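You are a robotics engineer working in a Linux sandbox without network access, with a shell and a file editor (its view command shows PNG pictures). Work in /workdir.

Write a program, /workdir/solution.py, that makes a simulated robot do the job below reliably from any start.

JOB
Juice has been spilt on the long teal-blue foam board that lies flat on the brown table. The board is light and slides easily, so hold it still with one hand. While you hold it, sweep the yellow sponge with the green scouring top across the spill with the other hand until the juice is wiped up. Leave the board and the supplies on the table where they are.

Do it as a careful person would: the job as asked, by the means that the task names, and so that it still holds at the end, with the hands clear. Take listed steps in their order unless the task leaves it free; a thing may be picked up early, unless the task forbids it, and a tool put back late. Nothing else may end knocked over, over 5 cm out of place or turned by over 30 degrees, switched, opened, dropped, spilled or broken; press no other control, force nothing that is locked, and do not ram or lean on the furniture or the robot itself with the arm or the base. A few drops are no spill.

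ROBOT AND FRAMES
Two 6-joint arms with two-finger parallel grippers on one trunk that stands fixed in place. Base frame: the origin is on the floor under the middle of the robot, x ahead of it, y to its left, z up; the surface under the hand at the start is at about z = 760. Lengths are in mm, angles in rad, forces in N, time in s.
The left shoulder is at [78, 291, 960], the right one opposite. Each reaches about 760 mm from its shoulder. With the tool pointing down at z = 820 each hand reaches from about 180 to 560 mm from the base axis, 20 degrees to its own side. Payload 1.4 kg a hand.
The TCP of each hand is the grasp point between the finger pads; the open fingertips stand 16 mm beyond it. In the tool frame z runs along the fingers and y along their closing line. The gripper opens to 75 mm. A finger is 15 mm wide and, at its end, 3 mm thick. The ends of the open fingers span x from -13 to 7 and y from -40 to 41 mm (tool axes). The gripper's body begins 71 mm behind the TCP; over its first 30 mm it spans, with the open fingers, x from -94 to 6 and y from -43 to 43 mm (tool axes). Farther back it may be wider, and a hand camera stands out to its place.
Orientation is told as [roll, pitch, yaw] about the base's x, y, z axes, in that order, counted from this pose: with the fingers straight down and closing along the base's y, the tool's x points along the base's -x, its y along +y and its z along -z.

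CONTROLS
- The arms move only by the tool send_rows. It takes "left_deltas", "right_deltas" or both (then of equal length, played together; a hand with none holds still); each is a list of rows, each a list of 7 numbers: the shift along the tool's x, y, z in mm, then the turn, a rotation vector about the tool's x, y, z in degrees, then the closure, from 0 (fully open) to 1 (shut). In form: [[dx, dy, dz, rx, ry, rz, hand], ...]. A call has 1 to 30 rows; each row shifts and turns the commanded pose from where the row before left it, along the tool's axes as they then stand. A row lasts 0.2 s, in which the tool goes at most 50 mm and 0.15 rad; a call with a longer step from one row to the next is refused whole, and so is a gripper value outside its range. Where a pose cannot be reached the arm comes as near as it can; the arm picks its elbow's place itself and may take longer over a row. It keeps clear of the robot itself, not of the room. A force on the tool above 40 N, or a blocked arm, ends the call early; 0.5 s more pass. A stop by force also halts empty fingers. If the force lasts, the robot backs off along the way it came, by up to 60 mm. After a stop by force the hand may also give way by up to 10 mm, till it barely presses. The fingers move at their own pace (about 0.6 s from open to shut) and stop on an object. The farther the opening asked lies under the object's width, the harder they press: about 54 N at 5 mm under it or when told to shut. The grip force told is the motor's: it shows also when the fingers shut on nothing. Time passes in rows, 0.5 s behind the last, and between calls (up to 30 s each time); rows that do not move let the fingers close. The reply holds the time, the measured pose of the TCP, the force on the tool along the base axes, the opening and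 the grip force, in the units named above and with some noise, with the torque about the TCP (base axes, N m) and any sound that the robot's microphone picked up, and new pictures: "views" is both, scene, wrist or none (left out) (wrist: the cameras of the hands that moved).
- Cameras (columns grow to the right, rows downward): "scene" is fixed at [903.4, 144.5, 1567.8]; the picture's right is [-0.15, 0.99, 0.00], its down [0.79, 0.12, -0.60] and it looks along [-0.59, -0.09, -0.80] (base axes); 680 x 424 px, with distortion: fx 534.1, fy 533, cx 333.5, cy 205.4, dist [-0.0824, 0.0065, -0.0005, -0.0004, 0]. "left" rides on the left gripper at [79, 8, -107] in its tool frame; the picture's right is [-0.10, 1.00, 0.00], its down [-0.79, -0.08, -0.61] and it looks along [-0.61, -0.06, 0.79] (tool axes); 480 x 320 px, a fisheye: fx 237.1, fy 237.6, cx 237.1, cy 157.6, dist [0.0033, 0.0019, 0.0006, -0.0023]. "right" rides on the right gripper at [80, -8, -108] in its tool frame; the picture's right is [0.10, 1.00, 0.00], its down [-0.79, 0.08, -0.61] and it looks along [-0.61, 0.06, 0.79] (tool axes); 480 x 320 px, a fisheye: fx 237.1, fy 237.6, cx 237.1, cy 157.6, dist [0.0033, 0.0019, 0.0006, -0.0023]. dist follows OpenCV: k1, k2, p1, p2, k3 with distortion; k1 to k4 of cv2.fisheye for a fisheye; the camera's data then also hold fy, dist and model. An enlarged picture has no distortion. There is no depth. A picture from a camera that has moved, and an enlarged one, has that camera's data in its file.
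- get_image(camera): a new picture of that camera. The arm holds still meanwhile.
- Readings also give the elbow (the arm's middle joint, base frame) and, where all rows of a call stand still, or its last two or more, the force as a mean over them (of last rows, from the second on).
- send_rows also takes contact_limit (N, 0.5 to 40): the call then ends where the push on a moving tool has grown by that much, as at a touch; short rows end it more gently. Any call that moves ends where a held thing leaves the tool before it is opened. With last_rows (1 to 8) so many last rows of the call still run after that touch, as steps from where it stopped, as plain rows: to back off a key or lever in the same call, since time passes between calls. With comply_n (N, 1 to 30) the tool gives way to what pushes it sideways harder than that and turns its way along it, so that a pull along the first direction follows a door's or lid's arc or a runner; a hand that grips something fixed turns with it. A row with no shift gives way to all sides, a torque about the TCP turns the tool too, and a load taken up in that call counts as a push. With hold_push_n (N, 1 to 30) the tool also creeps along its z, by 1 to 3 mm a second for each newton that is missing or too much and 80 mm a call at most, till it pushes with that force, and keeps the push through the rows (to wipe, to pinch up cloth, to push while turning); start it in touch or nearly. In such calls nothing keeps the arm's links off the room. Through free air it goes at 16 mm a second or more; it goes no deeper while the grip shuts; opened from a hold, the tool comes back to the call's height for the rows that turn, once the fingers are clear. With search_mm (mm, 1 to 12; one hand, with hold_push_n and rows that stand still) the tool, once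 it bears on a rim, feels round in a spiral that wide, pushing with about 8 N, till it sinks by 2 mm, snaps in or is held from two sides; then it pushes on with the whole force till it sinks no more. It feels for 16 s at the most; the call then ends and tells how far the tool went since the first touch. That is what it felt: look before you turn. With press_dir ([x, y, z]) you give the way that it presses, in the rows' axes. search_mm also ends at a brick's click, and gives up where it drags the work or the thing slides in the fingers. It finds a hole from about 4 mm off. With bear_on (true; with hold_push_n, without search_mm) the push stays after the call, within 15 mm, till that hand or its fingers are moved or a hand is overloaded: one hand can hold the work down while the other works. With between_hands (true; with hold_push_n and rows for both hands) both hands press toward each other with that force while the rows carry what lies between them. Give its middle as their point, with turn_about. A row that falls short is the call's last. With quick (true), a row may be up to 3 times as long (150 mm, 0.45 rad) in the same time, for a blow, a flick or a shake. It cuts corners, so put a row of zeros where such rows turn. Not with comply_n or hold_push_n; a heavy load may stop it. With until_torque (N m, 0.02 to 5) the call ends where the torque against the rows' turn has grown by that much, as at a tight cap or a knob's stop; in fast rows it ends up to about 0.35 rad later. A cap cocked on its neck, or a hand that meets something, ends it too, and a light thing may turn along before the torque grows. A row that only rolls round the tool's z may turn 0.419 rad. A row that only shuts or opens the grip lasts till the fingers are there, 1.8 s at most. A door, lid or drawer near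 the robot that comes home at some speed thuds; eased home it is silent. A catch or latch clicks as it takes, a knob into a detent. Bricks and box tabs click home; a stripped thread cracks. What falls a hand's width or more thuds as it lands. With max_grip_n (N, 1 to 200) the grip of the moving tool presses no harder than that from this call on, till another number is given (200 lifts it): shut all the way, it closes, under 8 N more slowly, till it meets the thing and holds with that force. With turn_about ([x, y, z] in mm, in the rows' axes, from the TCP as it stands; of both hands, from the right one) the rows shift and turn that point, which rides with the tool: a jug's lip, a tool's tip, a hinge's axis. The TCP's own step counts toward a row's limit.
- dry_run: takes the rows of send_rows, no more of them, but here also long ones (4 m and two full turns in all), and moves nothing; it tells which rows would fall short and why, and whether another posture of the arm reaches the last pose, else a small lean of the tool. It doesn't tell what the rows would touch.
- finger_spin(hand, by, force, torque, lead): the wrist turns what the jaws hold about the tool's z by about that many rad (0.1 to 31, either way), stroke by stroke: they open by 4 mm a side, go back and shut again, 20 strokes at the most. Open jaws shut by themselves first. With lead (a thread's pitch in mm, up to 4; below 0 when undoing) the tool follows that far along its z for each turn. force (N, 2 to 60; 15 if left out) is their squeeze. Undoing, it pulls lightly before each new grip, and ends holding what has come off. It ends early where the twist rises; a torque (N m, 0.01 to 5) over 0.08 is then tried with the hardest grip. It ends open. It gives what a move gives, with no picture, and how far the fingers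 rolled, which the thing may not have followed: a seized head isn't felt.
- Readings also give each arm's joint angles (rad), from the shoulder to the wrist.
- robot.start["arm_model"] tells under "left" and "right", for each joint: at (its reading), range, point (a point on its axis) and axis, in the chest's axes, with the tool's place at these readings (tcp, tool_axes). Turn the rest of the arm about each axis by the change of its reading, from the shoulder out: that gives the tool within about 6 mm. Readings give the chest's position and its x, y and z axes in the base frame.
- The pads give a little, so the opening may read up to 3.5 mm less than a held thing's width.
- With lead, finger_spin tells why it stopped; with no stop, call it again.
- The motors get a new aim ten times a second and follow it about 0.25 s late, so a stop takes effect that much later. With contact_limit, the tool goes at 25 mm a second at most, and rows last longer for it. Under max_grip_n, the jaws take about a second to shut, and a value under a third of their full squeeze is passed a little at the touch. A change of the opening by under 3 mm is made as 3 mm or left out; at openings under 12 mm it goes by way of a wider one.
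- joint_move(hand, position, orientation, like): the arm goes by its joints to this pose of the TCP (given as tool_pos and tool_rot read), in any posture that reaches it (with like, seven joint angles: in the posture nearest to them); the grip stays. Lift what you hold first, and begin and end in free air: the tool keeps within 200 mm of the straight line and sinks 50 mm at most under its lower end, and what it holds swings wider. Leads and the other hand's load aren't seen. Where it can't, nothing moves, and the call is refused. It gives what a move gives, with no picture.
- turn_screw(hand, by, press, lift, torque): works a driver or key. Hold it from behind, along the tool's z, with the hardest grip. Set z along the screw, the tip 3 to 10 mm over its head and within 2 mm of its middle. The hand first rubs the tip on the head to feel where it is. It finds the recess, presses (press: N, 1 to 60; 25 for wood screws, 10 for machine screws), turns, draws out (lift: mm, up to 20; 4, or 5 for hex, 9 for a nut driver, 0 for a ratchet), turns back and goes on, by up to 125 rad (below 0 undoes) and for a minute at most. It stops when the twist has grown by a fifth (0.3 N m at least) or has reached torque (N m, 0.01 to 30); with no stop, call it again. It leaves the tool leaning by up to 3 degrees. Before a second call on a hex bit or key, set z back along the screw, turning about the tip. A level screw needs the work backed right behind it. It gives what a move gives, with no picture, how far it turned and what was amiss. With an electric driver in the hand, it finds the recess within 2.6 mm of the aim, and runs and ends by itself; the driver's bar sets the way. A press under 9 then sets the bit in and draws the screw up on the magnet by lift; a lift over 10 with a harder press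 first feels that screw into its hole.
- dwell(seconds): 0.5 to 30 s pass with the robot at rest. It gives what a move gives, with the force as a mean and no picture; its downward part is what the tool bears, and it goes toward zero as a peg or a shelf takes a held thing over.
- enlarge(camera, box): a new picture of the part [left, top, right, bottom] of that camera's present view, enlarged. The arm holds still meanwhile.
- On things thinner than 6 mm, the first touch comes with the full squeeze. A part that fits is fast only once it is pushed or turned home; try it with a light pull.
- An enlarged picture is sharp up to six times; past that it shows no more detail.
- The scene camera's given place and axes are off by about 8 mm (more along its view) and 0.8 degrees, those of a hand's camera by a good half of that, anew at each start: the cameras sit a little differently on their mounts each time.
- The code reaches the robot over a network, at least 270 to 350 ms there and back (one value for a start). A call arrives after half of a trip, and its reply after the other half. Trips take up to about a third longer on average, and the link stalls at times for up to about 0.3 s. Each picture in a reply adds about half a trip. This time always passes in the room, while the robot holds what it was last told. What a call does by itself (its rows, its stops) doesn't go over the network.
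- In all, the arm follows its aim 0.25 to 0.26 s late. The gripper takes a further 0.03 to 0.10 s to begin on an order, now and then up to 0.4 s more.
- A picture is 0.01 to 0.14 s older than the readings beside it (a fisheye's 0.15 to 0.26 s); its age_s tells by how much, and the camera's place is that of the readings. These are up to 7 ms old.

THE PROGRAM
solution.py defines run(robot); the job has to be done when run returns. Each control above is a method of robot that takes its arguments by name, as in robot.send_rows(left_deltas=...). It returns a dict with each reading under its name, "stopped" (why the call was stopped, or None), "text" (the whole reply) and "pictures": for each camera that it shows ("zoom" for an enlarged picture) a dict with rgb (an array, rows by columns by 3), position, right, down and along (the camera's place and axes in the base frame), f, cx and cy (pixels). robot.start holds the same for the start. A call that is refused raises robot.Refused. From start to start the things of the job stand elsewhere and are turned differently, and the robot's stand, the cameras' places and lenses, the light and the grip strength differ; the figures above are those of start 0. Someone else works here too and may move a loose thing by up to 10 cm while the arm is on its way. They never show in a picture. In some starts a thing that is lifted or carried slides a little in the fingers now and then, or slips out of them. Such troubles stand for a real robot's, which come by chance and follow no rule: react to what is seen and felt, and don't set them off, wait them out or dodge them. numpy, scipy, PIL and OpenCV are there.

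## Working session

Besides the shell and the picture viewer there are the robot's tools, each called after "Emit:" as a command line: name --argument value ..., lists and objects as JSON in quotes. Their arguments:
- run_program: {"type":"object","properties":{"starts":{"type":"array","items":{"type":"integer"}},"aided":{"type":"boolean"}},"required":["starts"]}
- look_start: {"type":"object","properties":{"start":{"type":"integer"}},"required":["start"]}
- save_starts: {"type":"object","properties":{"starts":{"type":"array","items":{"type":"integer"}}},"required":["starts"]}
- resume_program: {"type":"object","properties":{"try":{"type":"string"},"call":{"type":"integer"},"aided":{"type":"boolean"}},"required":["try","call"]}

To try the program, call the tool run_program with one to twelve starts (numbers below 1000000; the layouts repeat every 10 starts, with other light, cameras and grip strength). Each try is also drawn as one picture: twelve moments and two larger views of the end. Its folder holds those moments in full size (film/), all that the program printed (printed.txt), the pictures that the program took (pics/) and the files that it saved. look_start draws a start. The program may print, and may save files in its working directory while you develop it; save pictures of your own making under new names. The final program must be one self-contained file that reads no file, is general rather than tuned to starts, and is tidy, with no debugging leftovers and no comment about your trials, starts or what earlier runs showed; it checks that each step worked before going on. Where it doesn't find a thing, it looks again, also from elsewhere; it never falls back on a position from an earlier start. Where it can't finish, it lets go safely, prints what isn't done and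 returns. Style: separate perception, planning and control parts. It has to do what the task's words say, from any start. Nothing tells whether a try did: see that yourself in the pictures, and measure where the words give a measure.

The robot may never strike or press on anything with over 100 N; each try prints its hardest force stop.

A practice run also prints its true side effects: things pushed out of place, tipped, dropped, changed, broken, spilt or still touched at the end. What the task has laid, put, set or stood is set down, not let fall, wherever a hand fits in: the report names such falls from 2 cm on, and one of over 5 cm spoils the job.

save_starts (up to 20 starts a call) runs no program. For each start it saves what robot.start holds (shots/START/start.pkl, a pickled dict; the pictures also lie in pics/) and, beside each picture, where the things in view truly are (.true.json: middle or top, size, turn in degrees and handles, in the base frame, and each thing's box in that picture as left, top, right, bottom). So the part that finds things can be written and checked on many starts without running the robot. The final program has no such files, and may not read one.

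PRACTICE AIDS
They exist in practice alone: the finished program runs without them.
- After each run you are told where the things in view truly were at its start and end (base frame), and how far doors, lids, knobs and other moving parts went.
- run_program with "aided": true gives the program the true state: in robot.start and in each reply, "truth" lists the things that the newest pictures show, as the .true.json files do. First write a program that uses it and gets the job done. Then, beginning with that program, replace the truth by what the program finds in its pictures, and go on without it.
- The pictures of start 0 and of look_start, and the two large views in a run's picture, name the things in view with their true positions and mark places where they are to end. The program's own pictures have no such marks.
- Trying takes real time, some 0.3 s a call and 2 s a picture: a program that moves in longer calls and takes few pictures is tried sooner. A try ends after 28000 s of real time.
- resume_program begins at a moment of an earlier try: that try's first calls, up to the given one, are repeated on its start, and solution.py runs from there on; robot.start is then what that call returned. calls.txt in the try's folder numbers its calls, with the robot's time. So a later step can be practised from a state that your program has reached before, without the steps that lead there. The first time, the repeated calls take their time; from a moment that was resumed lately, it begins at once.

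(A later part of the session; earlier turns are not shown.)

```bash
cd /workdir; wc -l my/main.py; cat my/main.py | sed -n 1,520p
```

```text
1135 my/main.py
"""Wipe a juice spill off a foam board: one hand holds the board down, the other works the sponge.

Lengths are in mm. A pose is [x, y, z, heading, tilt, roll], its angles in degrees: the
heading turns the hand about the vertical, the tilt points the fingers forward along the
heading, and the roll leans the hand sideways about the heading.
"""

from dataclasses import dataclass, replace
from itertools import product

import cv2
import numpy as np
from scipy.optimize import least_squares
from scipy.sparse import coo_matrix
from scipy.sparse.csgraph import dijkstra
from scipy.spatial import cKDTree
from scipy.spatial.transform import Rotation

TABLE_Z = 760.0
BOARD_Z = TABLE_Z + 5.0
BOARD_SIZE = np.array([600.0, 220.0])
SPONGE_SIZE = np.array([93.0, 63.0])
SPONGE_HEIGHT = 34.0
SPONGE_CORNER = 8.0     # radius
SCOURER_THICKNESS = 6.0
FINGERTIPS = np.array([[x, y, 16.0] for x in (-13.0, 7.0) for y in (-39.0, 39.0)])
OPEN_TIPS = np.array([[5.0, -39.3, 14.5], [5.0, 39.3, 14.5]])  # the corners that a hand's camera sees
FINGERS_DOWN = np.diag([-1.0, 1.0, -1.0])
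OPEN, SHUT = 0.0, 1.0


class Mishap(Exception):
    """A step did not work; it may be tried again."""


class GiveUp(Exception):
    """The job cannot be finished."""


# ----------------------------------------------------------------------------- geometry

def direction(heading):
    return np.array([np.cos(np.radians(heading)), np.sin(np.radians(heading))])


def heading_of(vector):
    return np.degrees(np.arctan2(vector[1], vector[0]))


def half_turn(angle):
    """The same line's direction, between -90 and 90 degrees."""
    return (angle + 90.0) % 180.0 - 90.0


def turn_matrix(rotation_vector):
    return Rotation.from_rotvec(rotation_vector).as_matrix()


def tool_axes(poses):
    """The tool's x, y and z axes, as columns, for one pose or many."""
    angles = np.asarray(poses, float)[..., [3, 5, 4]] * [1, 1, -1]
    return Rotation.from_euler("ZXY", angles, degrees=True).as_matrix() @ FINGERS_DOWN


def make_pose(place, z, heading, tilt, roll=0.0):
    return np.array([place[0], place[1], z, heading, tilt, roll], float)


def raised(pose, by):
    return pose + [0, 0, by, 0, 0, 0]


def tip_drop(pose):
    """How far the lowest fingertip lies under the TCP."""
    return -(FINGERTIPS @ tool_axes(pose)[2]).min()


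def drawn_back(pose, z, upright=False):
    """The pose drawn back, along the fingers or else upright, till no fingertip is under this height."""
    way = tool_axes(pose * [1, 1, 1, 1, not upright, 1])[:, 2]
    return np.r_[pose[:3] + max(0.0, z + tip_drop(pose) - pose[2]) * way / way[2], pose[3:]]


def interpolate(start, end, step, turn=6.0):
    """Evenly spaced poses after start, up to and including end."""
    change = end - start
    count = int(np.ceil(max(1.0, np.linalg.norm(change[:3]) / step, np.linalg.norm(change[3:]) / turn)))
    return start + np.outer(np.arange(1, count + 1) / count, change)


@dataclass
class Patch:
    """A level rectangle; its heading runs along the first of its two sizes."""
    centre: np.ndarray
    heading: float
    size: np.ndarray

    @classmethod
    def around(cls, points):
        centre, size, angle = cv2.minAreaRect(np.asarray(points, np.float32))
        if size[0] < size[1]:
            size, angle = size[::-1], angle + 90.0
        return cls(np.array(centre), half_turn(angle), np.array(size))

    @property
    def axes(self):
        return np.array([direction(self.heading), direction(self.heading + 90.0)])

    def to_local(self, points):
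        return (points - self.centre) @ self.axes.T

    def to_world(self, local):
        return self.centre + np.asarray(local) @ self.axes

    def outside(self, points):
        """How far points lie outside the rectangle; negative inside."""
        return (np.abs(self.to_local(points)) - self.size / 2).max(axis=-1)

    def facing(self, heading):
        """The same rectangle, its heading given as the one of the two that is nearer to this one."""
        return replace(self, heading=heading + half_turn(self.heading - heading))

    def matches(self, other, distance, angle):
        return (np.linalg.norm(self.centre - other.centre) < distance
                and abs(half_turn(self.heading - other.heading)) < angle)


@dataclass
class Sponge(Patch):
    """The sponge's green top, at the height that it was seen at."""
    top: float = TABLE_Z + SPONGE_HEIGHT

    @property
    def bottom(self):
        return self.top - SPONGE_HEIGHT


class Kinematics:
    """Forward and inverse kinematics of one arm, for many postures at once."""

    ELBOW, WRIST_PITCH, WRIST_YAW = 2, 3, 4

    def __init__(self, model, chest):
        self.moving = [i for i, axis in enumerate(model["axis"]) if any(axis)]
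        self.rest = np.array(model["at"])[self.moving]
        self.limits = np.array(model["range"])[self.moving].T
        self.points = np.array(model["point"])[self.moving] + chest
        self.spindles = np.array(model["axis"])[self.moving]
        self.spindles /= np.linalg.norm(self.spindles, axis=1, keepdims=True)
        self.tcp = np.array(model["tcp"]) + chest
        self.axes = Rotation.from_matrix(np.transpose(model["tool_axes"])).as_matrix()

    def forward(self, joints):
        """The TCP, the tool's axes, and each joint's place and axis."""
        joints = np.atleast_2d(joints)
        turn = np.tile(np.eye(3), (len(joints), 1, 1))
        shift = np.zeros((len(joints), 3))
        points, spindles = [], []
        for point, spindle, angle in zip(self.points, self.spindles, (joints - self.rest).T):
            points.append(turn @ point + shift)
            spindles.append(turn @ spindle)
            turn = turn @ turn_matrix(np.outer(angle, spindle))
            shift = points[-1] - turn @ point
        return turn @ self.tcp + shift, turn @ self.axes, np.stack(points, 1), np.stack(spindles, 1)

    def inverse(self, poses):
        """Joint angles nearest to the poses, and whether each pose is reached with room to spare."""
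        poses = np.atleast_2d(poses)
        goal_axes = tool_axes(poses)
        joints = np.tile([0.4, 0.6, 1.5, 0.6, 1.57, 0.0], (len(poses), 1))
        lever = 200.0
        unsolved = np.ones(len(poses), bool)
        for _ in range(25):
            tcp, axes, points, spindles = self.forward(joints[unsolved])
            twist = Rotation.from_matrix(goal_axes[unsolved] @ axes.transpose(0, 2, 1)).as_rotvec()
            error = np.hstack([poses[unsolved, :3] - tcp, lever * twist])
            jacobian = np.concatenate([np.cross(spindles, tcp[:, None] - points), lever * spindles], axis=2)
            normal = jacobian @ jacobian.transpose(0, 2, 1) + 50.0 * np.eye(6)
            step = np.linalg.solve(normal, jacobian @ error[..., None])[..., 0]
            step /= np.maximum(1.0, np.abs(step).max(axis=1, keepdims=True) / 0.4)
            joints[unsolved] = np.clip(joints[unsolved] + step, *self.limits)
            unsolved[unsolved.copy()] = np.abs(error).max(axis=1) > 0.3
            if not unsolved.any():
                break
        room = np.minimum(joints - self.limits[0], self.limits[1] - joints)
        return joints, ~unsolved & (room.min(axis=1) > 0.1) & (room[:, self.ELBOW] > 0.5)


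# --------------------------------------------------------------------------- perception

class Calibration:
    """How a camera, and the arm that carries it, differ from their readings."""

    def __init__(self, kinematics=None):
        self.kinematics = kinematics
        degree = np.radians(1.0)
        if kinematics is None:
            self.spread = np.r_[[6.0] * 3, [0.6 * degree] * 3]
        else:
            self.spread = np.r_[3.0, 3.0, 5.0, [0.4 * degree] * 3, np.array([0.8, 0.8, 1.2, 1.5, 1.5, 2.2]) * degree]
        self.values = np.zeros(len(self.spread))  # camera shift, camera turn, joint offsets
        self.fingertips = None                    # a view that showed them, and their pixels in it

    @property
    def joint_offsets(self):
        return self.values[6:]


class View:
    """A picture with the model of the camera that took it."""

    def __init__(self, picture, calibration, joints=None):
        self.colours = cv2.GaussianBlur(picture["rgb"].astype(np.float32), (0, 0), 0.8) + 1.0
        self.calibration, self.joints = calibration, joints
        self.origin = np.array(picture["position"], float)
        self.axes = np.column_stack([picture["right"], picture["down"], picture["along"]])
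        self.focal = np.array([picture["f"], picture.get("fy", picture["f"])])
        self.middle = np.array([picture["cx"], picture["cy"]])
        self.fisheye = picture.get("model") == "fisheye"
        dist = list(picture.get("dist", [0.0, 0.0]))
        self.lens = (dist if self.fisheye else dist[:2])[::-1] + [1.0]
        if joints is not None:
            self.tcp, self.tool = (part[0] for part in calibration.kinematics.forward(joints)[:2])

    def camera(self):
        """The camera's calibrated place and axes."""
        values = self.calibration.values
        origin, axes = self.origin + self.axes @ values[:3], self.axes @ turn_matrix(values[3:6])
        if self.joints is None:
            return origin, axes
        tcp, tool, _, _ = self.calibration.kinematics.forward(self.joints + values[6:])
        turn = tool[0] @ self.tool.T
        return tcp[0] + turn @ (origin - self.tcp), turn @ axes

    def open_fingertips(self):
        """The pixels at which the ends of the two open fingers should show."""
        values = self.calibration.values
        tips = (self.tcp + OPEN_TIPS @ self.tool.T - self.origin) @ self.axes
        return self.pixels_of((tips - values[:3]) @ turn_matrix(values[3:6]))

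    def rays(self, pixels):
        """Unit sight lines through the pixels, in the camera's axes."""
        flat = (np.asarray(pixels, float) - self.middle) / self.focal
        seen = np.linalg.norm(flat, axis=1) + 1e-9
        ideal = seen
        for _ in range(6):
            ideal = seen / np.polyval(self.lens, ideal ** 2)
        angle = ideal if self.fisheye else np.arctan(ideal)
        return np.column_stack([flat * (np.sin(angle) / seen)[:, None], np.cos(angle)])

    def cast(self, rays, z):
        """Where the sight lines meet a level plane, and how many mm a pixel spans there."""
        origin, axes = self.camera()
        lines = rays @ axes.T
        steepness = np.maximum(-lines[:, 2], 0.02)
        reach = (origin[2] - z) / steepness
        return origin[:2] + lines[:, :2] * reach[:, None], reach / (self.focal[0] * np.sqrt(steepness))

    def pixels_of(self, local):
        """The pixels of points given in the camera's axes."""
        radius = np.linalg.norm(local[..., :2], axis=-1) + 1e-9
        angle = np.minimum(np.arctan2(radius, local[..., 2]), 1.3)
        ideal = angle if self.fisheye else np.minimum(np.tan(angle), 1.5)
        scale = ideal * np.polyval(self.lens, ideal ** 2) / radius
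        return local[..., :2] * scale[..., None] * self.focal + self.middle

    def plan_view(self, grid, z):
        """The colours seen at a grid of places on a level plane; black where out of sight."""
        origin, axes = self.camera()
        points = np.concatenate([grid, np.full(grid.shape[:-1] + (1,), z)], axis=-1)
        pixels = self.pixels_of((points - origin) @ axes).astype(np.float32)
        return cv2.remap(self.colours, pixels, None, cv2.INTER_LINEAR, borderValue=(1, 1, 1))


def channels(colours):
    return np.moveaxis(colours, -1, 0)


def is_teal(colours):
    red, green, blue = channels(colours)
    return (red < 0.55 * blue) & (green > 0.65 * blue) & (green < 1.1 * blue) & (blue > 70)


def is_green(colours):
    """Pale green counts too: the scourer washes out when it is seen at a flat angle."""
    red, green, blue = channels(colours)
    return (1.82 * green > red + blue) & (green > 1.03 * np.maximum(red, blue) + 3)


def is_yellow(colours):
    """Olive counts too: the foam takes that colour in the light off the board."""
    red, green, blue = channels(colours)
    return (green > 0.72 * red) & (red > 0.6 * green) & (red > 1.2 * blue) & (blue < 0.65 * green) & (green > 20)


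def is_juice(colours, board_colours):
    """Redder and less blue than the bare board round it; shade only darkens and glare only brightens."""
    red, green, blue = channels(colours)
    bare_red, bare_green, bare_blue = channels(board_colours)
    return ((red > bare_red + 0.16 * bare_blue) & (blue < 0.9 * bare_blue) & (green > 0.66 * bare_green)
            & (blue > 0.58 * green))


def is_table(colours):
    red, green, blue = channels(colours)
    return ((red > 1.15 * green) & (red < 2.0 * green) & (red > 30)
            & (green > 0.95 * blue) & (green < 1.65 * blue))


def opened(mask, size):
    disc = cv2.getStructuringElement(cv2.MORPH_ELLIPSE, (size, size))
    return cv2.morphologyEx(mask.astype(np.uint8), cv2.MORPH_OPEN, disc) > 0


def grown(mask, size):
    return cv2.dilate(mask.astype(np.uint8), cv2.getStructuringElement(cv2.MORPH_ELLIPSE, (size, size))) > 0


def blobs(mask, least):
    """The mask's connected parts with at least so many pixels, the largest first."""
    count, labels, stats, _ = cv2.connectedComponentsWithStats(mask.astype(np.uint8), connectivity=4)
    areas = stats[:, cv2.CC_STAT_AREA]
    return [labels == i for i in sorted(range(1, count), key=lambda i: -areas[i]) if areas[i] >= least]


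def outline(mask):
    contours, _ = cv2.findContours(mask.astype(np.uint8), cv2.RETR_EXTERNAL, cv2.CHAIN_APPROX_NONE)
    return max(contours, key=len)[:, 0]


def damped(misses, tolerance):
    """Residuals for a fit in which misses far beyond the tolerance count for little."""
    return 0.5 * np.sign(misses) * np.sqrt(np.log1p((misses / tolerance) ** 2))


def surface_z(board, place):
    return BOARD_Z if board.outside(place) < 0 else TABLE_Z


def within_reach(places):
    return (places[..., 0] > 130) & (places[..., 0] < 800) & (np.abs(places[..., 1]) < 680)


def board_edges(view):
    """Sight lines to the outline of the board, or None where it is not in the picture."""
    red, green, blue = channels(view.colours)
    tealness = (green + blue) / 2 - red
    for blob in blobs(opened(is_teal(view.colours), 3), 2500):
        places, _ = view.cast(view.rays(outline(blob)), BOARD_Z)
        if within_reach(places).mean() < 0.8:
            continue
        level = tealness / np.median(tealness[blob])
        pixels = outline(blobs(grown(blob, 5) & (level > 0.5), 1)[0])
        pixels = pixels[((pixels > 3) & (pixels < np.array(level.shape[::-1]) - 4)).all(axis=1)]
        at = pixels[:, 1], pixels[:, 0]
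        slope = np.column_stack([g[at] for g in np.gradient(level)[::-1]])
        sharpness = (slope ** 2).sum(axis=1) + 1e-9
        exact = pixels + np.clip(slope * ((0.5 - level[at]) / sharpness)[:, None], -1.5, 1.5)
        exact = exact[sharpness > 0.1 ** 2]
        if len(exact) > 100:
            return view.rays(exact[::max(1, len(exact) // 120)])
    return None


def find_fingertips(view):
    """The pixels of the two open fingertips; None unless both stand out against the board."""
    expected = view.open_fingertips()
    tips = []
    for left, top in (expected - 22).astype(int):
        window = view.colours[top:top + 45, left:left + 45]
        teal = is_teal(window)
        if teal[:6].mean() < 0.95:
            return None
        fingers = blobs(window[..., 2] < 0.55 * np.median(window[teal][:, 2]), 40)
        if not fingers or not fingers[0][-1].any():
            return None
        down, across = np.nonzero(fingers[0])
        tips.append([left + across[down <= down.min() + 2].mean(), top + down.min() - 0.5])
    return np.array(tips) if (np.ptp(tips - expected, axis=0) < [20, 6]).all() else None


def find_board(views):
    """Fit the board's rectangle to its edges in all views, and with it the cameras' calibrations."""
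    edges = [(view, rays) for view in views if (rays := board_edges(view)) is not None]
    if not edges:
        return None
    cameras = list({id(view.calibration): view.calibration for view, _ in edges}.values())
    earlier = [camera.values for camera in cameras]
    bounds = np.cumsum([5] + [len(camera.spread) for camera in cameras])
    for view, _ in edges:
        if view.joints is not None and (pixels := find_fingertips(view)) is not None:
            view.calibration.fingertips = view, pixels
    tips = [camera.fingertips for camera in cameras if camera.fingertips]

    def apply(x):
        for camera, part in zip(cameras, np.split(x, bounds)[1:]):
            camera.values = part * camera.spread
        return Patch(x[:2] * 10, x[2], x[3:5] * 10)

    def edge_misses(board):
        cast = [view.cast(rays, BOARD_Z) for view, rays in edges]
        return np.concatenate([board.outside(places) / pixel for places, pixel in cast])

    def cost(x, tolerance):
        board = apply(x)
        tip_misses = np.ravel([view.open_fingertips() - pixels for view, pixels in tips])
        return np.r_[damped(edge_misses(board), tolerance), tip_misses / 0.7, x[5:], (board.size - BOARD_SIZE) / 2.0]

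    guess = Patch.around(np.vstack([view.cast(rays, BOARD_Z)[0] for view, rays in edges]))
    x = np.concatenate([guess.centre / 10, [guess.heading], guess.size / 10]
                       + [camera.values / camera.spread for camera in cameras])
    for tolerance in (12.0, 4.0, 1.2):
        x = least_squares(cost, x, args=(tolerance,), max_nfev=12, ftol=1e-3).x
    board = apply(x)
    if np.mean(np.abs(edge_misses(board)) < 2.0) < 0.55 or board.size.min() < 100:
        for camera, values in zip(cameras, earlier):
            camera.values = values
        return None
    board.heading %= 180.0
    return board


def board_grid(board, cell=2.0, rim=8.0):
    along, across = (np.arange(rim - half, half - rim, cell) for half in board.size / 2)
    return board.to_world(np.stack(np.meshgrid(along, across), axis=-1))


def find_spill(views, board):
    """The rectangle, square to the board, that holds all juice seen on it; None if there is none."""
    grid = board_grid(board)
    wet = np.zeros(grid.shape[:2], bool)
    for view in views:
        colours = view.plan_view(grid, BOARD_Z)
        teal = is_teal(colours)
        weights = np.dstack([teal] * 3).astype(np.float32)
        bare = cv2.blur(colours * weights, (61, 61)) / (cv2.blur(weights, (61, 61)) + 1e-6)
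        for blob in blobs(opened(is_juice(colours, bare), 2), 6):
            if teal[grown(blob, 13) & ~grown(blob, 5)].mean() > (0.4 if blob.sum() > 100 else 0.8):
                wet |= grown(blob, 3)
    if not wet.any():
        return None
    local = board.to_local(grid[wet])
    low, high = local.min(axis=0), local.max(axis=0)
    return Patch(board.to_world((low + high) / 2), board.heading, high - low)


def green_tops(colours):
    """Green blobs, each without the olive foam under it, which is darker and warmer than the scourer."""
    red, _, blue = channels(colours)
    for blob in blobs(opened(is_green(colours), 3), 60):
        scourer = blob & (blue >= np.percentile(blue[blob], 80))
        warmth = np.median(red[scourer] / blue[scourer])
        yield from blobs(opened(blob & (red < 1.3 * warmth * blue + 2), 3), 60)[:1]


def fit_scourer(view, rays, guess):
    """The green layer whose silhouette suits these sight lines best, its slant, and by how many pixels each misses it."""
    origin, axes = view.camera()

    def misses(x):
        turn = Rotation.from_euler("ZYX", x[3:], degrees=True).as_matrix()
        eye, lines = (origin - x[:3]) @ turn, rays @ axes.T @ turn
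        steepness = np.maximum(-lines[:, 2], 0.02)
        reach = (eye[2] + np.linspace(0.0, SCOURER_THICKNESS, 4)[:, None]) / steepness
        beyond = np.abs(eye[:2] + lines[:, :2] * reach[..., None]) - SPONGE_SIZE / 2 + SPONGE_CORNER
        outside = np.linalg.norm(np.maximum(beyond, 0), axis=-1) + np.minimum(beyond.max(axis=-1), 0) - SPONGE_CORNER
        return (outside * view.focal[0] * np.sqrt(steepness) / reach).min(axis=0)

    def cost(x, tolerance):
        return np.r_[damped(misses(x), tolerance), (x[2] - guess.top) / 4.0, x[4:] / 2.0]

    x = np.r_[guess.centre, guess.top, guess.heading, 0.0, 0.0]
    for tolerance in (6.0, 1.5):
        x = least_squares(cost, x, args=(tolerance,), max_nfev=25).x
    return Sponge(x[:2], half_turn(x[3]), SPONGE_SIZE, x[2]), np.hypot(*x[4:]), misses(x)


def find_sponge(view, board, expected=None):
    """The green top, next to yellow, that is most like the sponge's, and whether its place is sure and it lies flat.

    A place is sure when the whole top shows, or when a good part of its edge shows where it is expected.
    """
    yellow = opened(is_yellow(view.colours), 2)
    found = []
    for blob in green_tops(view.colours):
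        pixels = outline(blob)
        rays = view.rays(pixels[::max(1, len(pixels) // 100)])
        places, _ = view.cast(rays, TABLE_Z + SPONGE_HEIGHT)
        rough = Patch.around(places)
        if not (grown(blob, 11) & yellow).any() or not within_reach(rough.centre):
            continue
        guesses = [Sponge(rough.centre, rough.heading, SPONGE_SIZE, surface_z(board, rough.centre) + SPONGE_HEIGHT)]
        if expected is not None and expected.outside(rough.centre) < 30:
            guesses.append(replace(expected, top=guesses[0].top))
        for guess in guesses:
            sponge, slant, misses = fit_scourer(view, rays, guess)
            share = np.mean(np.abs(misses) < 3.0)
            filled = cv2.contourArea(view.cast(rays, sponge.top)[0].astype(np.float32)) / SPONGE_SIZE.prod()
            if 0.15 < filled < 1.8:
                flat = slant < 10 and abs(sponge.top - guess.top) < 15
                whole = flat and share > 0.8 and filled > 0.85
                confirmed = (flat and share > 0.45 and np.mean(misses > 3.0) < 0.1
                             and expected is not None and sponge.matches(expected, 10, 10))
                found.append((2 * whole + confirmed + share * min(filled, 1.0), sponge, whole or confirmed))
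    return max(found, key=lambda item: item[0])[1:] if found else (None, False)


class Ground:
    """A map of the distance from each place on the table to the nearest thing that stands on it."""

    CELL = 4.0
    MARGIN = 7.0  # things are larger than their outline in the map
    CORNER = np.array([60.0, -700.0])
    TRUNK = Patch(np.zeros(2), 0.0, np.array([330.0, 320.0]))

    def __init__(self, view, earlier_views, board, hold):
        steps = np.meshgrid(np.arange(210), np.arange(350), indexing="ij")
        grid = self.CORNER + self.CELL * np.stack(steps, axis=-1)
        near_edge = board.centre[0] - board.size[1] / 2
        free = (board.outside(grid) < 12) | (grid[..., 0] < near_edge + 20) | self.bare_table(view, grid)
```

```bash
cd /workdir; cat my/main.py | sed -n 520,1200p
```

```text
        free = (board.outside(grid) < 12) | (grid[..., 0] < near_edge + 20) | self.bare_table(view, grid)
        for earlier in earlier_views:
            free |= ~grown(~self.bare_table(earlier, grid), 7)
        taken = (self.TRUNK.outside(grid) < 0) | (np.linalg.norm(grid - hold[:2], axis=-1) < 75)
        for blob in blobs(opened(~free, 5), 150):
            taken |= blob
        self.distance = self.CELL * (cv2.distanceTransform((~taken).astype(np.uint8), cv2.DIST_L2, 5)
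                                     - cv2.distanceTransform(taken.astype(np.uint8), cv2.DIST_L2, 5)) - self.MARGIN

    @staticmethod
    def bare_table(view, grid):
        """Where the view shows the table, or just the sponge on it."""
        colours = view.plan_view(grid, TABLE_Z)
        green = opened(is_green(colours), 3)
        bare = opened(is_table(colours), 3) | grown(green, 3) | (is_yellow(colours) & grown(green, 21))
        return ~opened(~bare, 3)

    def room_at(self, places):
        cells = np.round((places[..., :2] - self.CORNER) / self.CELL).astype(int)
        cells = np.clip(cells, 0, np.array(self.distance.shape) - 1)
        return self.distance[cells[..., 0], cells[..., 1]]


# ----------------------------------------------------------------------------- planning

GRIP_DEPTH = 21.5      # of the fingertips under the sponge's top
ROLL_DEPTH = 0.3       # more for each of the first nine degrees of roll, which lifts one of the fingers
LEAST_ROOM = -20.0     # the map overstates things, but an overlap deeper than this would be a knock
HOVER = 38.0           # of the fingertips over the sponge's top, before and after the grip
CARRY_LIFT = 20.0      # low, so that a sponge that slips out has no fall to speak of
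PRESS_DEPTH = 22.0     # the soft arm turns this into a push of a few newtons
STROKE_COUNT = 6
OVERRUN = 50.0         # of a stroke past the spill; the dragging hand trails by about half of it

# Balls that enclose the open hand and its camera: x, y, z in the tool's axes, and radius.
HAND_BALLS = np.array(
    [[x, side * y, z, radius] for side in (-1, 1) for x, y, z, radius in
     [(-3, 39, 8, 9), (-8, 44, -20, 13), (-8, 53, -58, 16), (-45, 54, -72, 16), (-78, 54, -72, 16), (88, 8, -118, 20)]]
    + [[-44, 0, -95, 50], [-44, 0, -130, 42]], float)


@dataclass
class Grip:
    """How the hand stands to the sponge."""
    flip: float            # from which end it comes: 0 or 180 degrees
    tilt: float
    behind: float          # the sponge's middle
    roll: float = 0.0
    skew: float = 0.0      # of its heading; the closing fingers turn the sponge by as much
    upright: bool = False  # whether it comes in from above, not along the fingers
    depth: float = GRIP_DEPTH

    def pose(self, sponge, height=-np.inf):
        """The grip itself, or the pose on the way into it with the lower fingertip this high over the sponge's top."""
        heading = (sponge.heading + self.flip + 180.0) % 360.0 - 180.0
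        pose = make_pose(sponge.centre - self.behind * direction(heading), sponge.top, heading + self.skew, self.tilt)
        pose += [0, 0, tip_drop(pose) - self.depth - ROLL_DEPTH * min(abs(self.roll), 9.0), 0, 0, self.roll]
        return drawn_back(pose, sponge.top + height, self.upright)

    @property
    def awkwardness(self):
        """A cost that keeps skew and much roll for places that leave no other way."""
        return 0.1 * self.roll ** 2 + 30.0 * (abs(self.roll) > 9) + 3.0 * abs(self.skew) + 5.0 * self.upright


@dataclass
class Plan:
    """One trip of the sponge: how it is taken, the hand's heading while it wipes, how it is left."""
    take: Grip
    wipe_heading: float
    leave: Grip


def clearances(kinematics, ground, poses):
    """For each pose and each part of hand and wrist, its room to the things on the table; -inf if out of reach."""
    joints, reached = kinematics.inverse(poses)
    tcp, axes, points, _ = kinematics.forward(joints)
    balls = tcp[:, None] + HAND_BALLS[:, :3] @ axes.transpose(0, 2, 1)
    wrist = points[:, [kinematics.WRIST_PITCH, kinematics.WRIST_YAW]]
    room = np.hstack([ground.room_at(balls) - HAND_BALLS[:, 3], ground.room_at(wrist) - 45])
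    behind_tips = HAND_BALLS[:, 2] < -30
    high_enough = (balls[..., 2] - HAND_BALLS[:, 3])[:, behind_tips].min(axis=1) > BOARD_Z + 18
    return np.where((reached & high_enough)[:, None], room, -np.inf)


def cramp(room, ample):
    """For each row of parts, a cost that grows steeply as their room shrinks below what is ample."""
    return (np.maximum(0.0, ample - room) ** 2).sum(axis=-1)


def route(kinematics, ground, start, goal):
    """Poses that lead round the things on the table: a search over places and the share of the turn made."""
    pitch, margin = 25.0, 6
    change = goal - start
    target = np.r_[np.round(change[:2] / pitch), max(3, np.linalg.norm(change[2:] * [0.4, 1, 1, 1]) // 12)]
    across = [np.arange(min(0, steps) - margin, max(0, steps) + margin + 1) for steps in target[:2]]
    nodes = np.stack(np.meshgrid(*across, np.arange(target[2] + 1)), axis=-1).reshape(-1, 3)
    poses = start + np.outer(nodes[:, 2] / target[2], change - np.r_[pitch * target[:2], np.zeros(4)])
    poses[:, :2] += pitch * nodes[:, :2]
    room = np.column_stack([clearances(kinematics, ground, poses), ground.room_at(poses) - SPONGE_SIZE[0] / 2])
    risk = 1.0 + np.minimum(cramp(room, 40.0) / 100, 1000.0)
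    a, b = cKDTree(nodes).query_pairs(1.8, output_type="ndarray").T
    costs = np.linalg.norm((poses[a] - poses[b]) * [1, 1, 1, 2, 2, 2], axis=1) * (risk[a] + risk[b]) + 1.0
    first, last = (np.flatnonzero((nodes == node).all(axis=1))[0] for node in (0, target))
    _, onward = dijkstra(coo_matrix((costs, (a, b)), shape=(len(nodes),) * 2), False, last, True)
    way = [first]
    while way[-1] != last:
        way.append(onward[way[-1]])
    way = poses[way]
    return [*(way[:-2] + 2 * way[1:-1] + way[2:]) / 4, goal]


def best_grip(kinematics, ground, sponge, grip):
    """This grip with the roll, skew and way in that give it room without being too awkward, and its merit."""
    heading = grip.pose(sponge)[3]
    if abs(heading) > 150:
        return grip, -np.inf
    grips = [replace(grip, roll=roll, skew=skew, upright=upright)
             for roll, skew, upright in product((0, -5, 5, -9, 9, -13, 13), (0, -6, 6, -11, 11), (False, True))]
    poses = np.array([grip.pose(sponge, height) for grip in grips for height in (-np.inf, HOVER)])
    room = clearances(kinematics, ground, poses).reshape(len(grips), 2, -1).min(axis=1)
    merit = -cramp(room, 24.0) / 20 - [grip.awkwardness for grip in grips] - 0.02 * abs(heading)
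    merit[room.min(axis=1) < LEAST_ROOM] = -np.inf
    return grips[merit.argmax()], merit.max()


def stroke_places(spill, board, side):
    """Where the sponge's middle goes: from beside the spill to and fro along the board, lane by lane."""
    lanes = max(2, int(np.ceil(spill.size[1] / 35)))
    offsets = np.resize(((np.arange(lanes) + 0.5) / lanes - 0.5) * spill.size[1], max(STROKE_COUNT // 2, lanes))
    reach = side * (spill.size[0] / 2 + OVERRUN)
    local = np.array([[end, offset] for offset in offsets for end in (reach, -reach, reach)])
    inner = board.size / 2 - 35
    return board.to_world(np.clip(board.to_local(spill.centre) + local, -inner, inner))


def stroke_poses(places, z, heading, grip):
    """The aims for the strokes; pressed down, the soft wrist pitches up and the fingers creep forward."""
    return [make_pose(place - (grip.behind + 10) * direction(heading), z, heading, grip.tilt - 4) for place in places]


def best_wipe_heading(kinematics, ground, places, grip):
    """The heading, as near to the arm's own as it can be, that reaches all strokes; and its merit."""
    along_arm = heading_of(places.mean(axis=0) - kinematics.points[0, :2])
    swings = np.array([0.0, -12.0, 12.0, -25.0, 25.0, -40.0, 40.0])
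    poses = np.vstack([stroke_poses(places, BOARD_Z + 25, along_arm + swing, grip) for swing in swings])
    room = clearances(kinematics, ground, poses).reshape(len(swings), len(places), -1).min(axis=1)
    merit = -cramp(room, 24.0) / 20 - 0.1 * np.abs(swings)
    return along_arm + swings[merit.argmax()], merit.max()


def plan_trip(kinematics, ground, sponge, home, places):
    """The sponge keeps its place in the fingers, so one grip has to suit taking, wiping and leaving."""
    best, best_merit = None, -np.inf
    for flip, tilt, off_centre in product((0.0, 180.0), (0, 10, 18, 24, 30, 34, 38, 42), (0.0, 12.0)):
        grip = Grip(flip, tilt, 0.25 * tilt + off_centre)
        heading, merit = (0.0, 0.0) if places is None else best_wipe_heading(kinematics, ground, places, grip)
        merit -= 0.15 * abs(tilt - 28) + 0.3 * off_centre
        if merit <= best_merit:
            continue
        take, take_merit = best_grip(kinematics, ground, sponge, grip)
        leave, leave_merit = (take, take_merit) if home is None else best_grip(kinematics, ground, home, grip)
        merit += min(take_merit, leave_merit)
        if merit > best_merit:
            best, best_merit = Plan(take, heading, leave), merit
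    return best


def hold_pose(board, spill, side):
    """Both fingertips on the board's middle line, clear of the strokes, on the holding hand's side."""
    along = board.to_local(spill.centre)[0] + side * (spill.size[0] / 2 + OVERRUN + 195)
    place = board.to_world([np.clip(along, 80 - board.size[0] / 2, board.size[0] / 2 - 80), 0.0])
    pose = make_pose(place, 0.0, 0.0, 0.0)
    return raised(pose, BOARD_Z + tip_drop(pose))


def board_look_pose(kinematics, place, behind, tilt):
    """A steep, close view of this place on the board, with the hand so far behind it."""
    heading = heading_of(place - kinematics.points[0, :2])
    return make_pose(place - behind * direction(heading), BOARD_Z + 140, heading, tilt)


def table_look_pose(kinematics, ground, place):
    """A view from above with this place clear of the fingers, as high and wide as the arm has room for."""
    along_arm = heading_of(place - kinematics.points[0, :2])
    poses, costs = [], []
    for height, tilt, swing in product((255, 205, 155), (25, 12, 0), (0, -20, 20)):
        heading = along_arm + swing
        behind = (height + 50) * np.tan(np.radians(tilt + 19)) - 80 - 1.6 * tilt
        poses.append(make_pose(place - behind * direction(heading), TABLE_Z + height, heading, tilt))
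        costs.append(0.1 * abs(heading) - 0.1 * height - 0.2 * tilt)
    return poses[np.argmin(cramp(clearances(kinematics, ground, np.array(poses)), 30.0) / 30 + costs)]


# ------------------------------------------------------------------------------ control

class Arm:
    """Turns poses into rows, allowing for the arm's calibration and its joints' friction."""

    FRICTION = np.array([0.004, 0.013, 0.009, 0.005, 0.004, 0.004])  # rad that each joint trails by

    def __init__(self, name, start):
        self.name = name
        self.side = 1.0 if name == "left" else -1.0
        self.kinematics = Kinematics(start["arm_model"][name], np.array(start["chest position"]))
        self.calibration = Calibration(self.kinematics)
        self.closure = OPEN
        self.lead = np.zeros(6)
        self.read(start)
        self.anchor()

    def read(self, reply):
        self.joints = np.array(reply[f"{self.name}_joint angles"])[self.kinematics.moving]
        self.gap = reply[f"{self.name}_finger_gap"]
        self.pressing = bool(reply.get(f"{self.name}_still pressing with"))

    def measured(self):
        tcp, axes, _, _ = self.kinematics.forward(self.joints + self.calibration.joint_offsets)
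        heading, roll, pitch = Rotation.from_matrix(axes[0] @ FINGERS_DOWN).as_euler("ZXY", degrees=True)
        return np.r_[tcp[0], heading, -pitch, roll]

    def anchor(self):
        """Reckon the next move from where the arm has really come to rest."""
        self.pose, self.aim = self.measured(), self.joints
        tcp, axes, _, _ = self.kinematics.forward(self.joints + self.lead)
        self.command = tcp[0], axes[0]

    def rows_through(self, poses, step=36.0):
        """Rows that take the tool through the poses, at most step mm in each."""
        path = []
        for pose in poses:
            path.extend(interpolate(self.pose, pose, step))
            self.pose = pose
        commands = []
        for aim in self.kinematics.inverse(np.array(path))[0] - self.calibration.joint_offsets:
            self.lead = np.clip(self.lead + 2 * (aim - self.aim), -self.FRICTION, self.FRICTION)
            self.aim = aim
            commands.append(aim + self.lead)
        rows = []
        for tcp, axes in zip(*self.kinematics.forward(commands)[:2]):
            shift = self.command[1].T @ (tcp - self.command[0])
            turn = Rotation.from_matrix(self.command[1].T @ axes).as_rotvec(degrees=True)
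            parts = int(np.ceil(max(1.0, np.linalg.norm(shift) / 48, np.linalg.norm(turn) / 8.4)))
            for _ in range(parts):
                rows.append([*(shift / parts).tolist(), *(turn / parts).tolist(), self.closure])
                shift = turn_matrix(np.radians(turn / parts)).T @ shift
            self.command = tcp, axes
        return rows

    def rows_at_ease(self):
        """Rows that bring the command back to where the tool is, so that nothing pulls at it."""
        self.pose, self.aim, self.lead = self.measured(), self.joints, np.zeros(6)
        return self.rows_through([self.pose])

    def rows_up_to(self, z):
        """Rows that lift the tool straight up to this height, if it is lower."""
        return self.rows_through([raised(self.pose, z - self.pose[2])], 15) if self.pose[2] < z else []

    def rows_still(self, count, closure=None):
        if closure is not None:
            self.closure = closure
        return [[0.0] * 6 + [self.closure] for _ in range(count)]


class Body:
    """Both arms and the cameras, behind the robot's calls."""

    MAX_ROWS = 30

    def __init__(self, robot):
        self.robot = robot
        self.arms = {name: Arm(name, robot.start) for name in ("left", "right")}
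        self.scene = Calibration()

    def views_in(self, reply):
        return {name: View(picture, self.arms[name].calibration, self.arms[name].joints)
                if name in self.arms else View(picture, self.scene)
                for name, picture in reply["pictures"].items()}

    def picture(self, camera):
        return self.views_in(self.robot.get_image(camera=camera))[camera]

    def send(self, **call):
        """One call; returns its views and what kept it from running to its end, if anything."""
        try:
            reply = self.robot.send_rows(**call)
        except self.robot.Refused as refusal:
            return {}, f"a move was refused: {refusal}"
        for arm in self.arms.values():
            arm.read(reply)
        return self.views_in(reply), reply["stopped"] or ("out of reach" in reply["text"] and "a move fell short")

    def play(self, moves, views=None, **options):
< truncated lines 294-307 >
...rm((arm.measured() - arm.pose)[:3]) > 70 for arm in moves):
            raise Mishap("a hand did not get where it was sent")
        return seen

    def attempt(self, moves):
        """Play rows that get a hand clear; a stop is told but ends nothing else."""
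        try:
            self.play(moves)
        except Mishap as mishap:
            print(f"While getting clear: {mishap}")


class Job:
    """The steps of the job, each checked before the next."""

    HOLD_FORCE = 15.0
    GRIP_FORCE = 14.0
    FULL_GRIP = 30.0  # the least opening at that force when the fingers reach well down the sponge's sides
    ATTEMPTS = 10
    # The way into the grip: the fingertips' height over the sponge's top, and how well they must be centred there.
    STAGES = ((HOVER, 8.0), (6.0, 1.6), (-10.0, 3.5))

    def __init__(self, robot):
        self.body = Body(robot)
        self.wiper, self.holder = self.body.arms["right"], self.body.arms["left"]
        self.survey_views = list(self.body.views_in(robot.start).values())
        self.table_views = list(self.survey_views)  # all views that tell where the table is bare
        self.board = self.hold = self.ground = self.plan = None
        self.spill = None         # the juice that is still to be wiped
        self.spot = None          # where the juice was last seen
        self.sponge = None        # where the sponge was last seen or held
        self.home = None          # where the sponge was first taken from
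        self.sponge_out = False
        self.grip_height = 0.0    # of the TCP over the held sponge's bottom

    def do(self):
        for _ in range(self.ATTEMPTS):
            try:
                if self.spot is None:
                    self.survey()
                if self.spill is not None:
                    self.hold_board()
                    self.take_sponge()
                    self.wipe()
                if self.sponge_out:
                    self.take_sponge()
                    self.return_sponge()
                self.inspect()
                if self.spill is None:
                    return
            except Mishap as mishap:
                print(f"Trying again: {mishap}")
                if not self.sponge_is_held():
                    self.let_go()
        raise GiveUp("the sponge is not back in its place" if self.sponge_out and self.spill is None
                     else "the juice is not seen to be wiped up")

    def rows_to(self, goal):
        """Rows that take the wiping hand round the things on the table to the goal."""
        arm = self.wiper
        return arm.rows_through(route(arm.kinematics, self.ground, arm.pose, goal))

    # Looking

    def survey(self):
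        """Find the board and the spill, and bring each hand over its part of the board."""
        self.lift_hands(BOARD_Z + 100)
        views = self.survey_views
        board = find_board(views)
        for place in ([290.0, 0.0], [340.0, 120.0], [340.0, -120.0]):
            if board is not None:
                break
            moves = {arm: arm.rows_through([make_pose(np.add(place, [0, arm.side * 150]), TABLE_Z + 290, 0, 0)])
                     for arm in self.body.arms.values()}
            views = list(self.body.play(moves, views="both").values())
            board = find_board(views)
        if board is None:
            raise GiveUp("the board was not found, so nothing is wiped")
        self.board = board
        sightings = [find_sponge(view, board) for view in views]
        self.sponge = max(sightings, key=lambda item: (item[1], item[0] is not None))[0] or self.sponge
        spill = find_spill([view for view in views if view.joints is not None], board)
        if spill is not None and self.wiper.side * board.to_local(spill.centre)[0] < 0:
            self.wiper, self.holder = self.holder, self.wiper
        guesses = [Patch(board.to_world([self.wiper.side * along * board.size[0], 0]), board.heading, np.zeros(2))
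                   for along in (0.1, 0.35, -0.15)]
        for guess in guesses if spill is None else [spill] + guesses:
            over = raised(hold_pose(self.board, guess, self.holder.side), 90)
            look = board_look_pose(self.wiper.kinematics, guess.centre, 128, 0.0)
            moves = {self.holder: self.holder.rows_through([over]),
                     self.wiper: self.wiper.rows_still(2) + self.wiper.rows_through([look])}
            self.study_board(self.body.play(moves, views="both"))
            if self.spill is not None:
                return
        raise GiveUp("no juice was found on the board, so nothing is wiped")

    def study_board(self, views):
        """Take the board's place and the spill from new views."""
        board = find_board(list(views.values()))
        if board is None:
            raise Mishap("the board cannot be made out")
        self.board = board
        self.spill = find_spill([views[self.wiper.name]], board)
        self.spot = self.spill or self.spot
        self.map_table(views[self.wiper.name])
        self.wiper.anchor()

    def map_table(self, view):
        self.ground = Ground(view, self.table_views, self.board, self.holder.pose)
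        self.table_views.append(view)

    def check_board(self):
        """Make sure that the spill, and so the board, is still where it was seen; if not, survey anew."""
        view = self.body.picture(self.wiper.name)
        spill = find_spill([view], self.board)
        if spill is None or not spill.matches(self.spill, 15, 90):
            self.spot = self.spill = None
            self.survey_views = [view, self.body.picture("scene")]
            raise Mishap("the board has been moved")
        self.spot = self.spill = spill

    def inspect(self):
        """Look at the wiped part of the board again."""
        pose = board_look_pose(self.wiper.kinematics, self.spot.centre, 60, 10.0)
        self.study_board(self.body.play({self.wiper: self.rows_to(pose)}, views="both"))

    def look_for_sponge(self, aside):
        """Find the sponge from above, where it was last seen or else across the table, and map what stands round it."""
        arm = self.wiper
        places = [np.array([x, arm.side * y]) for x, y in ((520.0, 120.0), (480.0, 260.0), (400.0, 0.0), (560.0, -30.0))]
        if self.sponge is not None:
            places.insert(0, self.sponge.centre + [0.0, aside])
        for _ in range(7):
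            if not places:
                break
            pose = table_look_pose(arm.kinematics, self.ground, places.pop(0))
            view = self.body.play({arm: self.rows_to(pose)}, views="wrist")[arm.name]
            arm.anchor()
            self.map_table(view)
            sponge, whole = find_sponge(view, self.board)
            if whole:
                self.sponge = sponge if self.sponge is None else sponge.facing(self.sponge.heading)
                return
            if sponge is not None:
                places.insert(0, sponge.centre)
        raise GiveUp("the sponge was not found lying flat")

    # Holding the board

    def board_is_held(self):
        """Whether the holding hand presses on the board, well inside its edges and clear of the strokes."""
        tips = self.holder.measured()
        along = self.holder.side * (self.board.to_local(tips[:2]) - self.board.to_local(self.spot.centre))[0]
        return (self.holder.pressing and abs(tips[2] - self.hold[2]) < 18
                and self.board.outside(tips[:2]) < -45 and along > self.spot.size[0] / 2 + OVERRUN + 140)

    def hold_board(self):
        """Press the board to the table with the open fingertips, and keep the push."""
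        arm = self.holder
        for _ in range(4):
            if self.hold is not None and self.board_is_held():
                return
            self.hold = hold_pose(self.board, self.spot, arm.side)
            arm.anchor()
            self.body.play({arm: arm.rows_up_to(self.hold[2] + 40) + arm.rows_through([raised(self.hold, 25)], 20)
                            + arm.rows_through([raised(self.hold, -4)], 6)})
            self.body.play({arm: arm.rows_still(8)}, hold_push_n=self.HOLD_FORCE, bear_on=True)
            if self.home is None:
                self.check_board()
        raise GiveUp("the board could not be held, so it is not wiped")

    # The sponge

    def sponge_is_held(self):
        """Whether the fingers have it by its two sides; by an edge alone it squashes much further."""
        return self.wiper.closure == SHUT and 15 < self.wiper.gap < SPONGE_SIZE[1] + 3

    def check_grip(self):
        if not self.sponge_is_held():
            raise Mishap("the sponge is not firmly in the fingers")

    def plan_for_sponge(self):
        """Find the sponge and plan its trip; where no grip seems to have room, look again from either side."""
        strokes = None if self.spill is None else stroke_places(self.spill, self.board, self.wiper.side)
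        for aside in (0.0, 70.0, -70.0):
            self.look_for_sponge(aside)
            plan = plan_trip(self.wiper.kinematics, self.ground, self.sponge, self.home, strokes)
            if plan is not None:
                return plan
        raise GiveUp("the sponge lies where it cannot be gripped for the job")

    def take_sponge(self):
        """Grip the sponge by its long sides, unless it is held already."""
        if self.sponge_is_held():
            return
        plan = self.plan_for_sponge()
        self.body.play({self.wiper: self.rows_to(plan.take.pose(self.sponge, HOVER))})
        for height, tolerance in self.STAGES:
            self.line_up(plan.take, height, tolerance)
        self.close_on_sponge(plan.take)
        self.plan, self.home, self.sponge_out = plan, self.home or self.sponge, True

    def close_on_sponge(self, grip):
        """Shut the fingers; a sponge that squashes too far is caught too high up, and is gripped again deeper."""
        arm = self.wiper
        for deeper in (0.0, 2.5, 5.0):
            if arm.closure == SHUT:
                self.body.play({arm: arm.rows_still(4, OPEN)})
            self.line_up(replace(grip, depth=grip.depth + deeper), -np.inf, 6.0)
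            self.body.play({arm: arm.rows_still(3, SHUT)}, max_grip_n=self.GRIP_FORCE)
            self.grip_height = arm.measured()[2] - self.sponge.bottom
            if arm.gap >= self.FULL_GRIP:
                break
        self.check_grip()

    def line_up(self, grip, height, tolerance):
        """Bring the open fingers to this height and centre them on the sponge by the hand's camera."""
        arm = self.wiper
        for _ in range(6):
            view = self.body.play({arm: arm.rows_through([grip.pose(self.sponge, height)], 10)}, views="wrist")[arm.name]
            seen, whole = find_sponge(view, self.board, self.sponge)
            before, pose = self.sponge, arm.measured()
            self.sponge = before if seen is None else seen.facing(before.heading)
            if not whole or not self.sponge.matches(before, 30 if height >= HOVER else 10, 12):
                raise Mishap("the sponge is no longer where it was seen")
            if height < 0 and pose[2] - arm.pose[2] > 7:
                raise Mishap("a finger came down on top of the sponge")
            arm.anchor()
            aside = (grip.pose(self.sponge, height) - pose)[:3] @ tool_axes(pose)[:, 1]
            if abs(aside) < tolerance:
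                return
        raise Mishap("the fingers could not be centred on the sponge")

    def carry(self, goal):
        """Take the sponge low over the table to just over the goal."""
        arm = self.wiper
        above = np.r_[goal[:2], goal[2] + CARRY_LIFT, goal[3:]]
        rows = arm.rows_at_ease()
        self.body.play({arm: rows + arm.rows_up_to(max(arm.pose[2] + CARRY_LIFT - 5, above[2])) + self.rows_to(above)})
        self.check_grip()

    def wipe(self):
        """Carry the sponge to the board and sweep it to and fro across the spill."""
        arm = self.wiper
        places = stroke_places(self.spill, self.board, arm.side)
        heading, grip = self.plan.wipe_heading, self.plan.take
        strokes = stroke_poses(places, BOARD_Z + self.grip_height - PRESS_DEPTH, heading, grip)
        self.carry(make_pose(strokes[0], TABLE_Z + self.grip_height, heading, grip.tilt))
        self.hold_board()
        self.body.play({arm: arm.rows_through(strokes[:1], 10) + arm.rows_through(strokes[1:], 14)})
        self.check_grip()
        if not self.holder.pressing:
            raise Mishap("the hold on the board was lost")
        self.spill = None

    def return_sponge(self):
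        """Set the sponge down where it lay, let go, and see that it is there."""
        arm, grip = self.wiper, self.plan.leave
        down = grip.pose(self.home)
        down[2] = self.home.bottom + self.grip_height
        self.carry(down)
        self.body.play({arm: arm.rows_through([raised(down, -6)], 7)})
        self.check_grip()
        view = self.body.play({arm: self.rows_out(grip.upright)}, views="wrist")[arm.name]
        seen, whole = find_sponge(view, self.board, replace(self.home, heading=self.home.heading + grip.skew))
        self.sponge = self.home if seen is None else seen.facing(self.home.heading)
        if not (whole and self.sponge.matches(self.home, 25, 20)):
            raise Mishap("the sponge does not lie in its place")
        self.sponge_out = False

    # Getting clear

    def rows_out(self, upright):
        """Rows that open the wiping hand where it is and draw it back till it is well over the sponge."""
        arm = self.wiper
        rows = arm.rows_at_ease() + arm.rows_still(5, OPEN)
        return rows + arm.rows_through([drawn_back(arm.pose, TABLE_Z + SPONGE_HEIGHT + HOVER, upright)], 12)

    def let_go(self):
        """Set down whatever is between the wiping hand's fingers, open them and draw them out."""
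        arm = self.wiper
        if arm.closure == SHUT and self.sponge_out:
            pose = arm.measured()
            self.sponge = Sponge(pose[:2], pose[3] - self.plan.take.flip, SPONGE_SIZE)
            if arm.gap > 3:
                down = np.r_[pose[:2], surface_z(self.board, pose[:2]) + self.grip_height - 6, pose[3:]]
                self.body.attempt({arm: arm.rows_at_ease() + arm.rows_through([down], 7)})
        self.body.attempt({arm: self.rows_out(self.plan is not None and self.plan.take.upright)})

    def clear_hands(self):
        """Let go of the sponge, if it is still held, and lift both hands off the work."""
        if self.wiper.closure == SHUT:
            self.let_go()
        self.lift_hands(BOARD_Z + 140)

    def lift_hands(self, z):
        for arm in self.body.arms.values():
            arm.anchor()
        self.body.attempt({arm: arm.rows_up_to(z) for arm in self.body.arms.values()})


def run(robot):
    job = Job(robot)
    try:
        job.do()
        print("The juice is wiped up and the sponge is back in its place.")
    except GiveUp as reason:
        print(f"Not done: {reason}.")
    finally:
        job.clear_hands()
```

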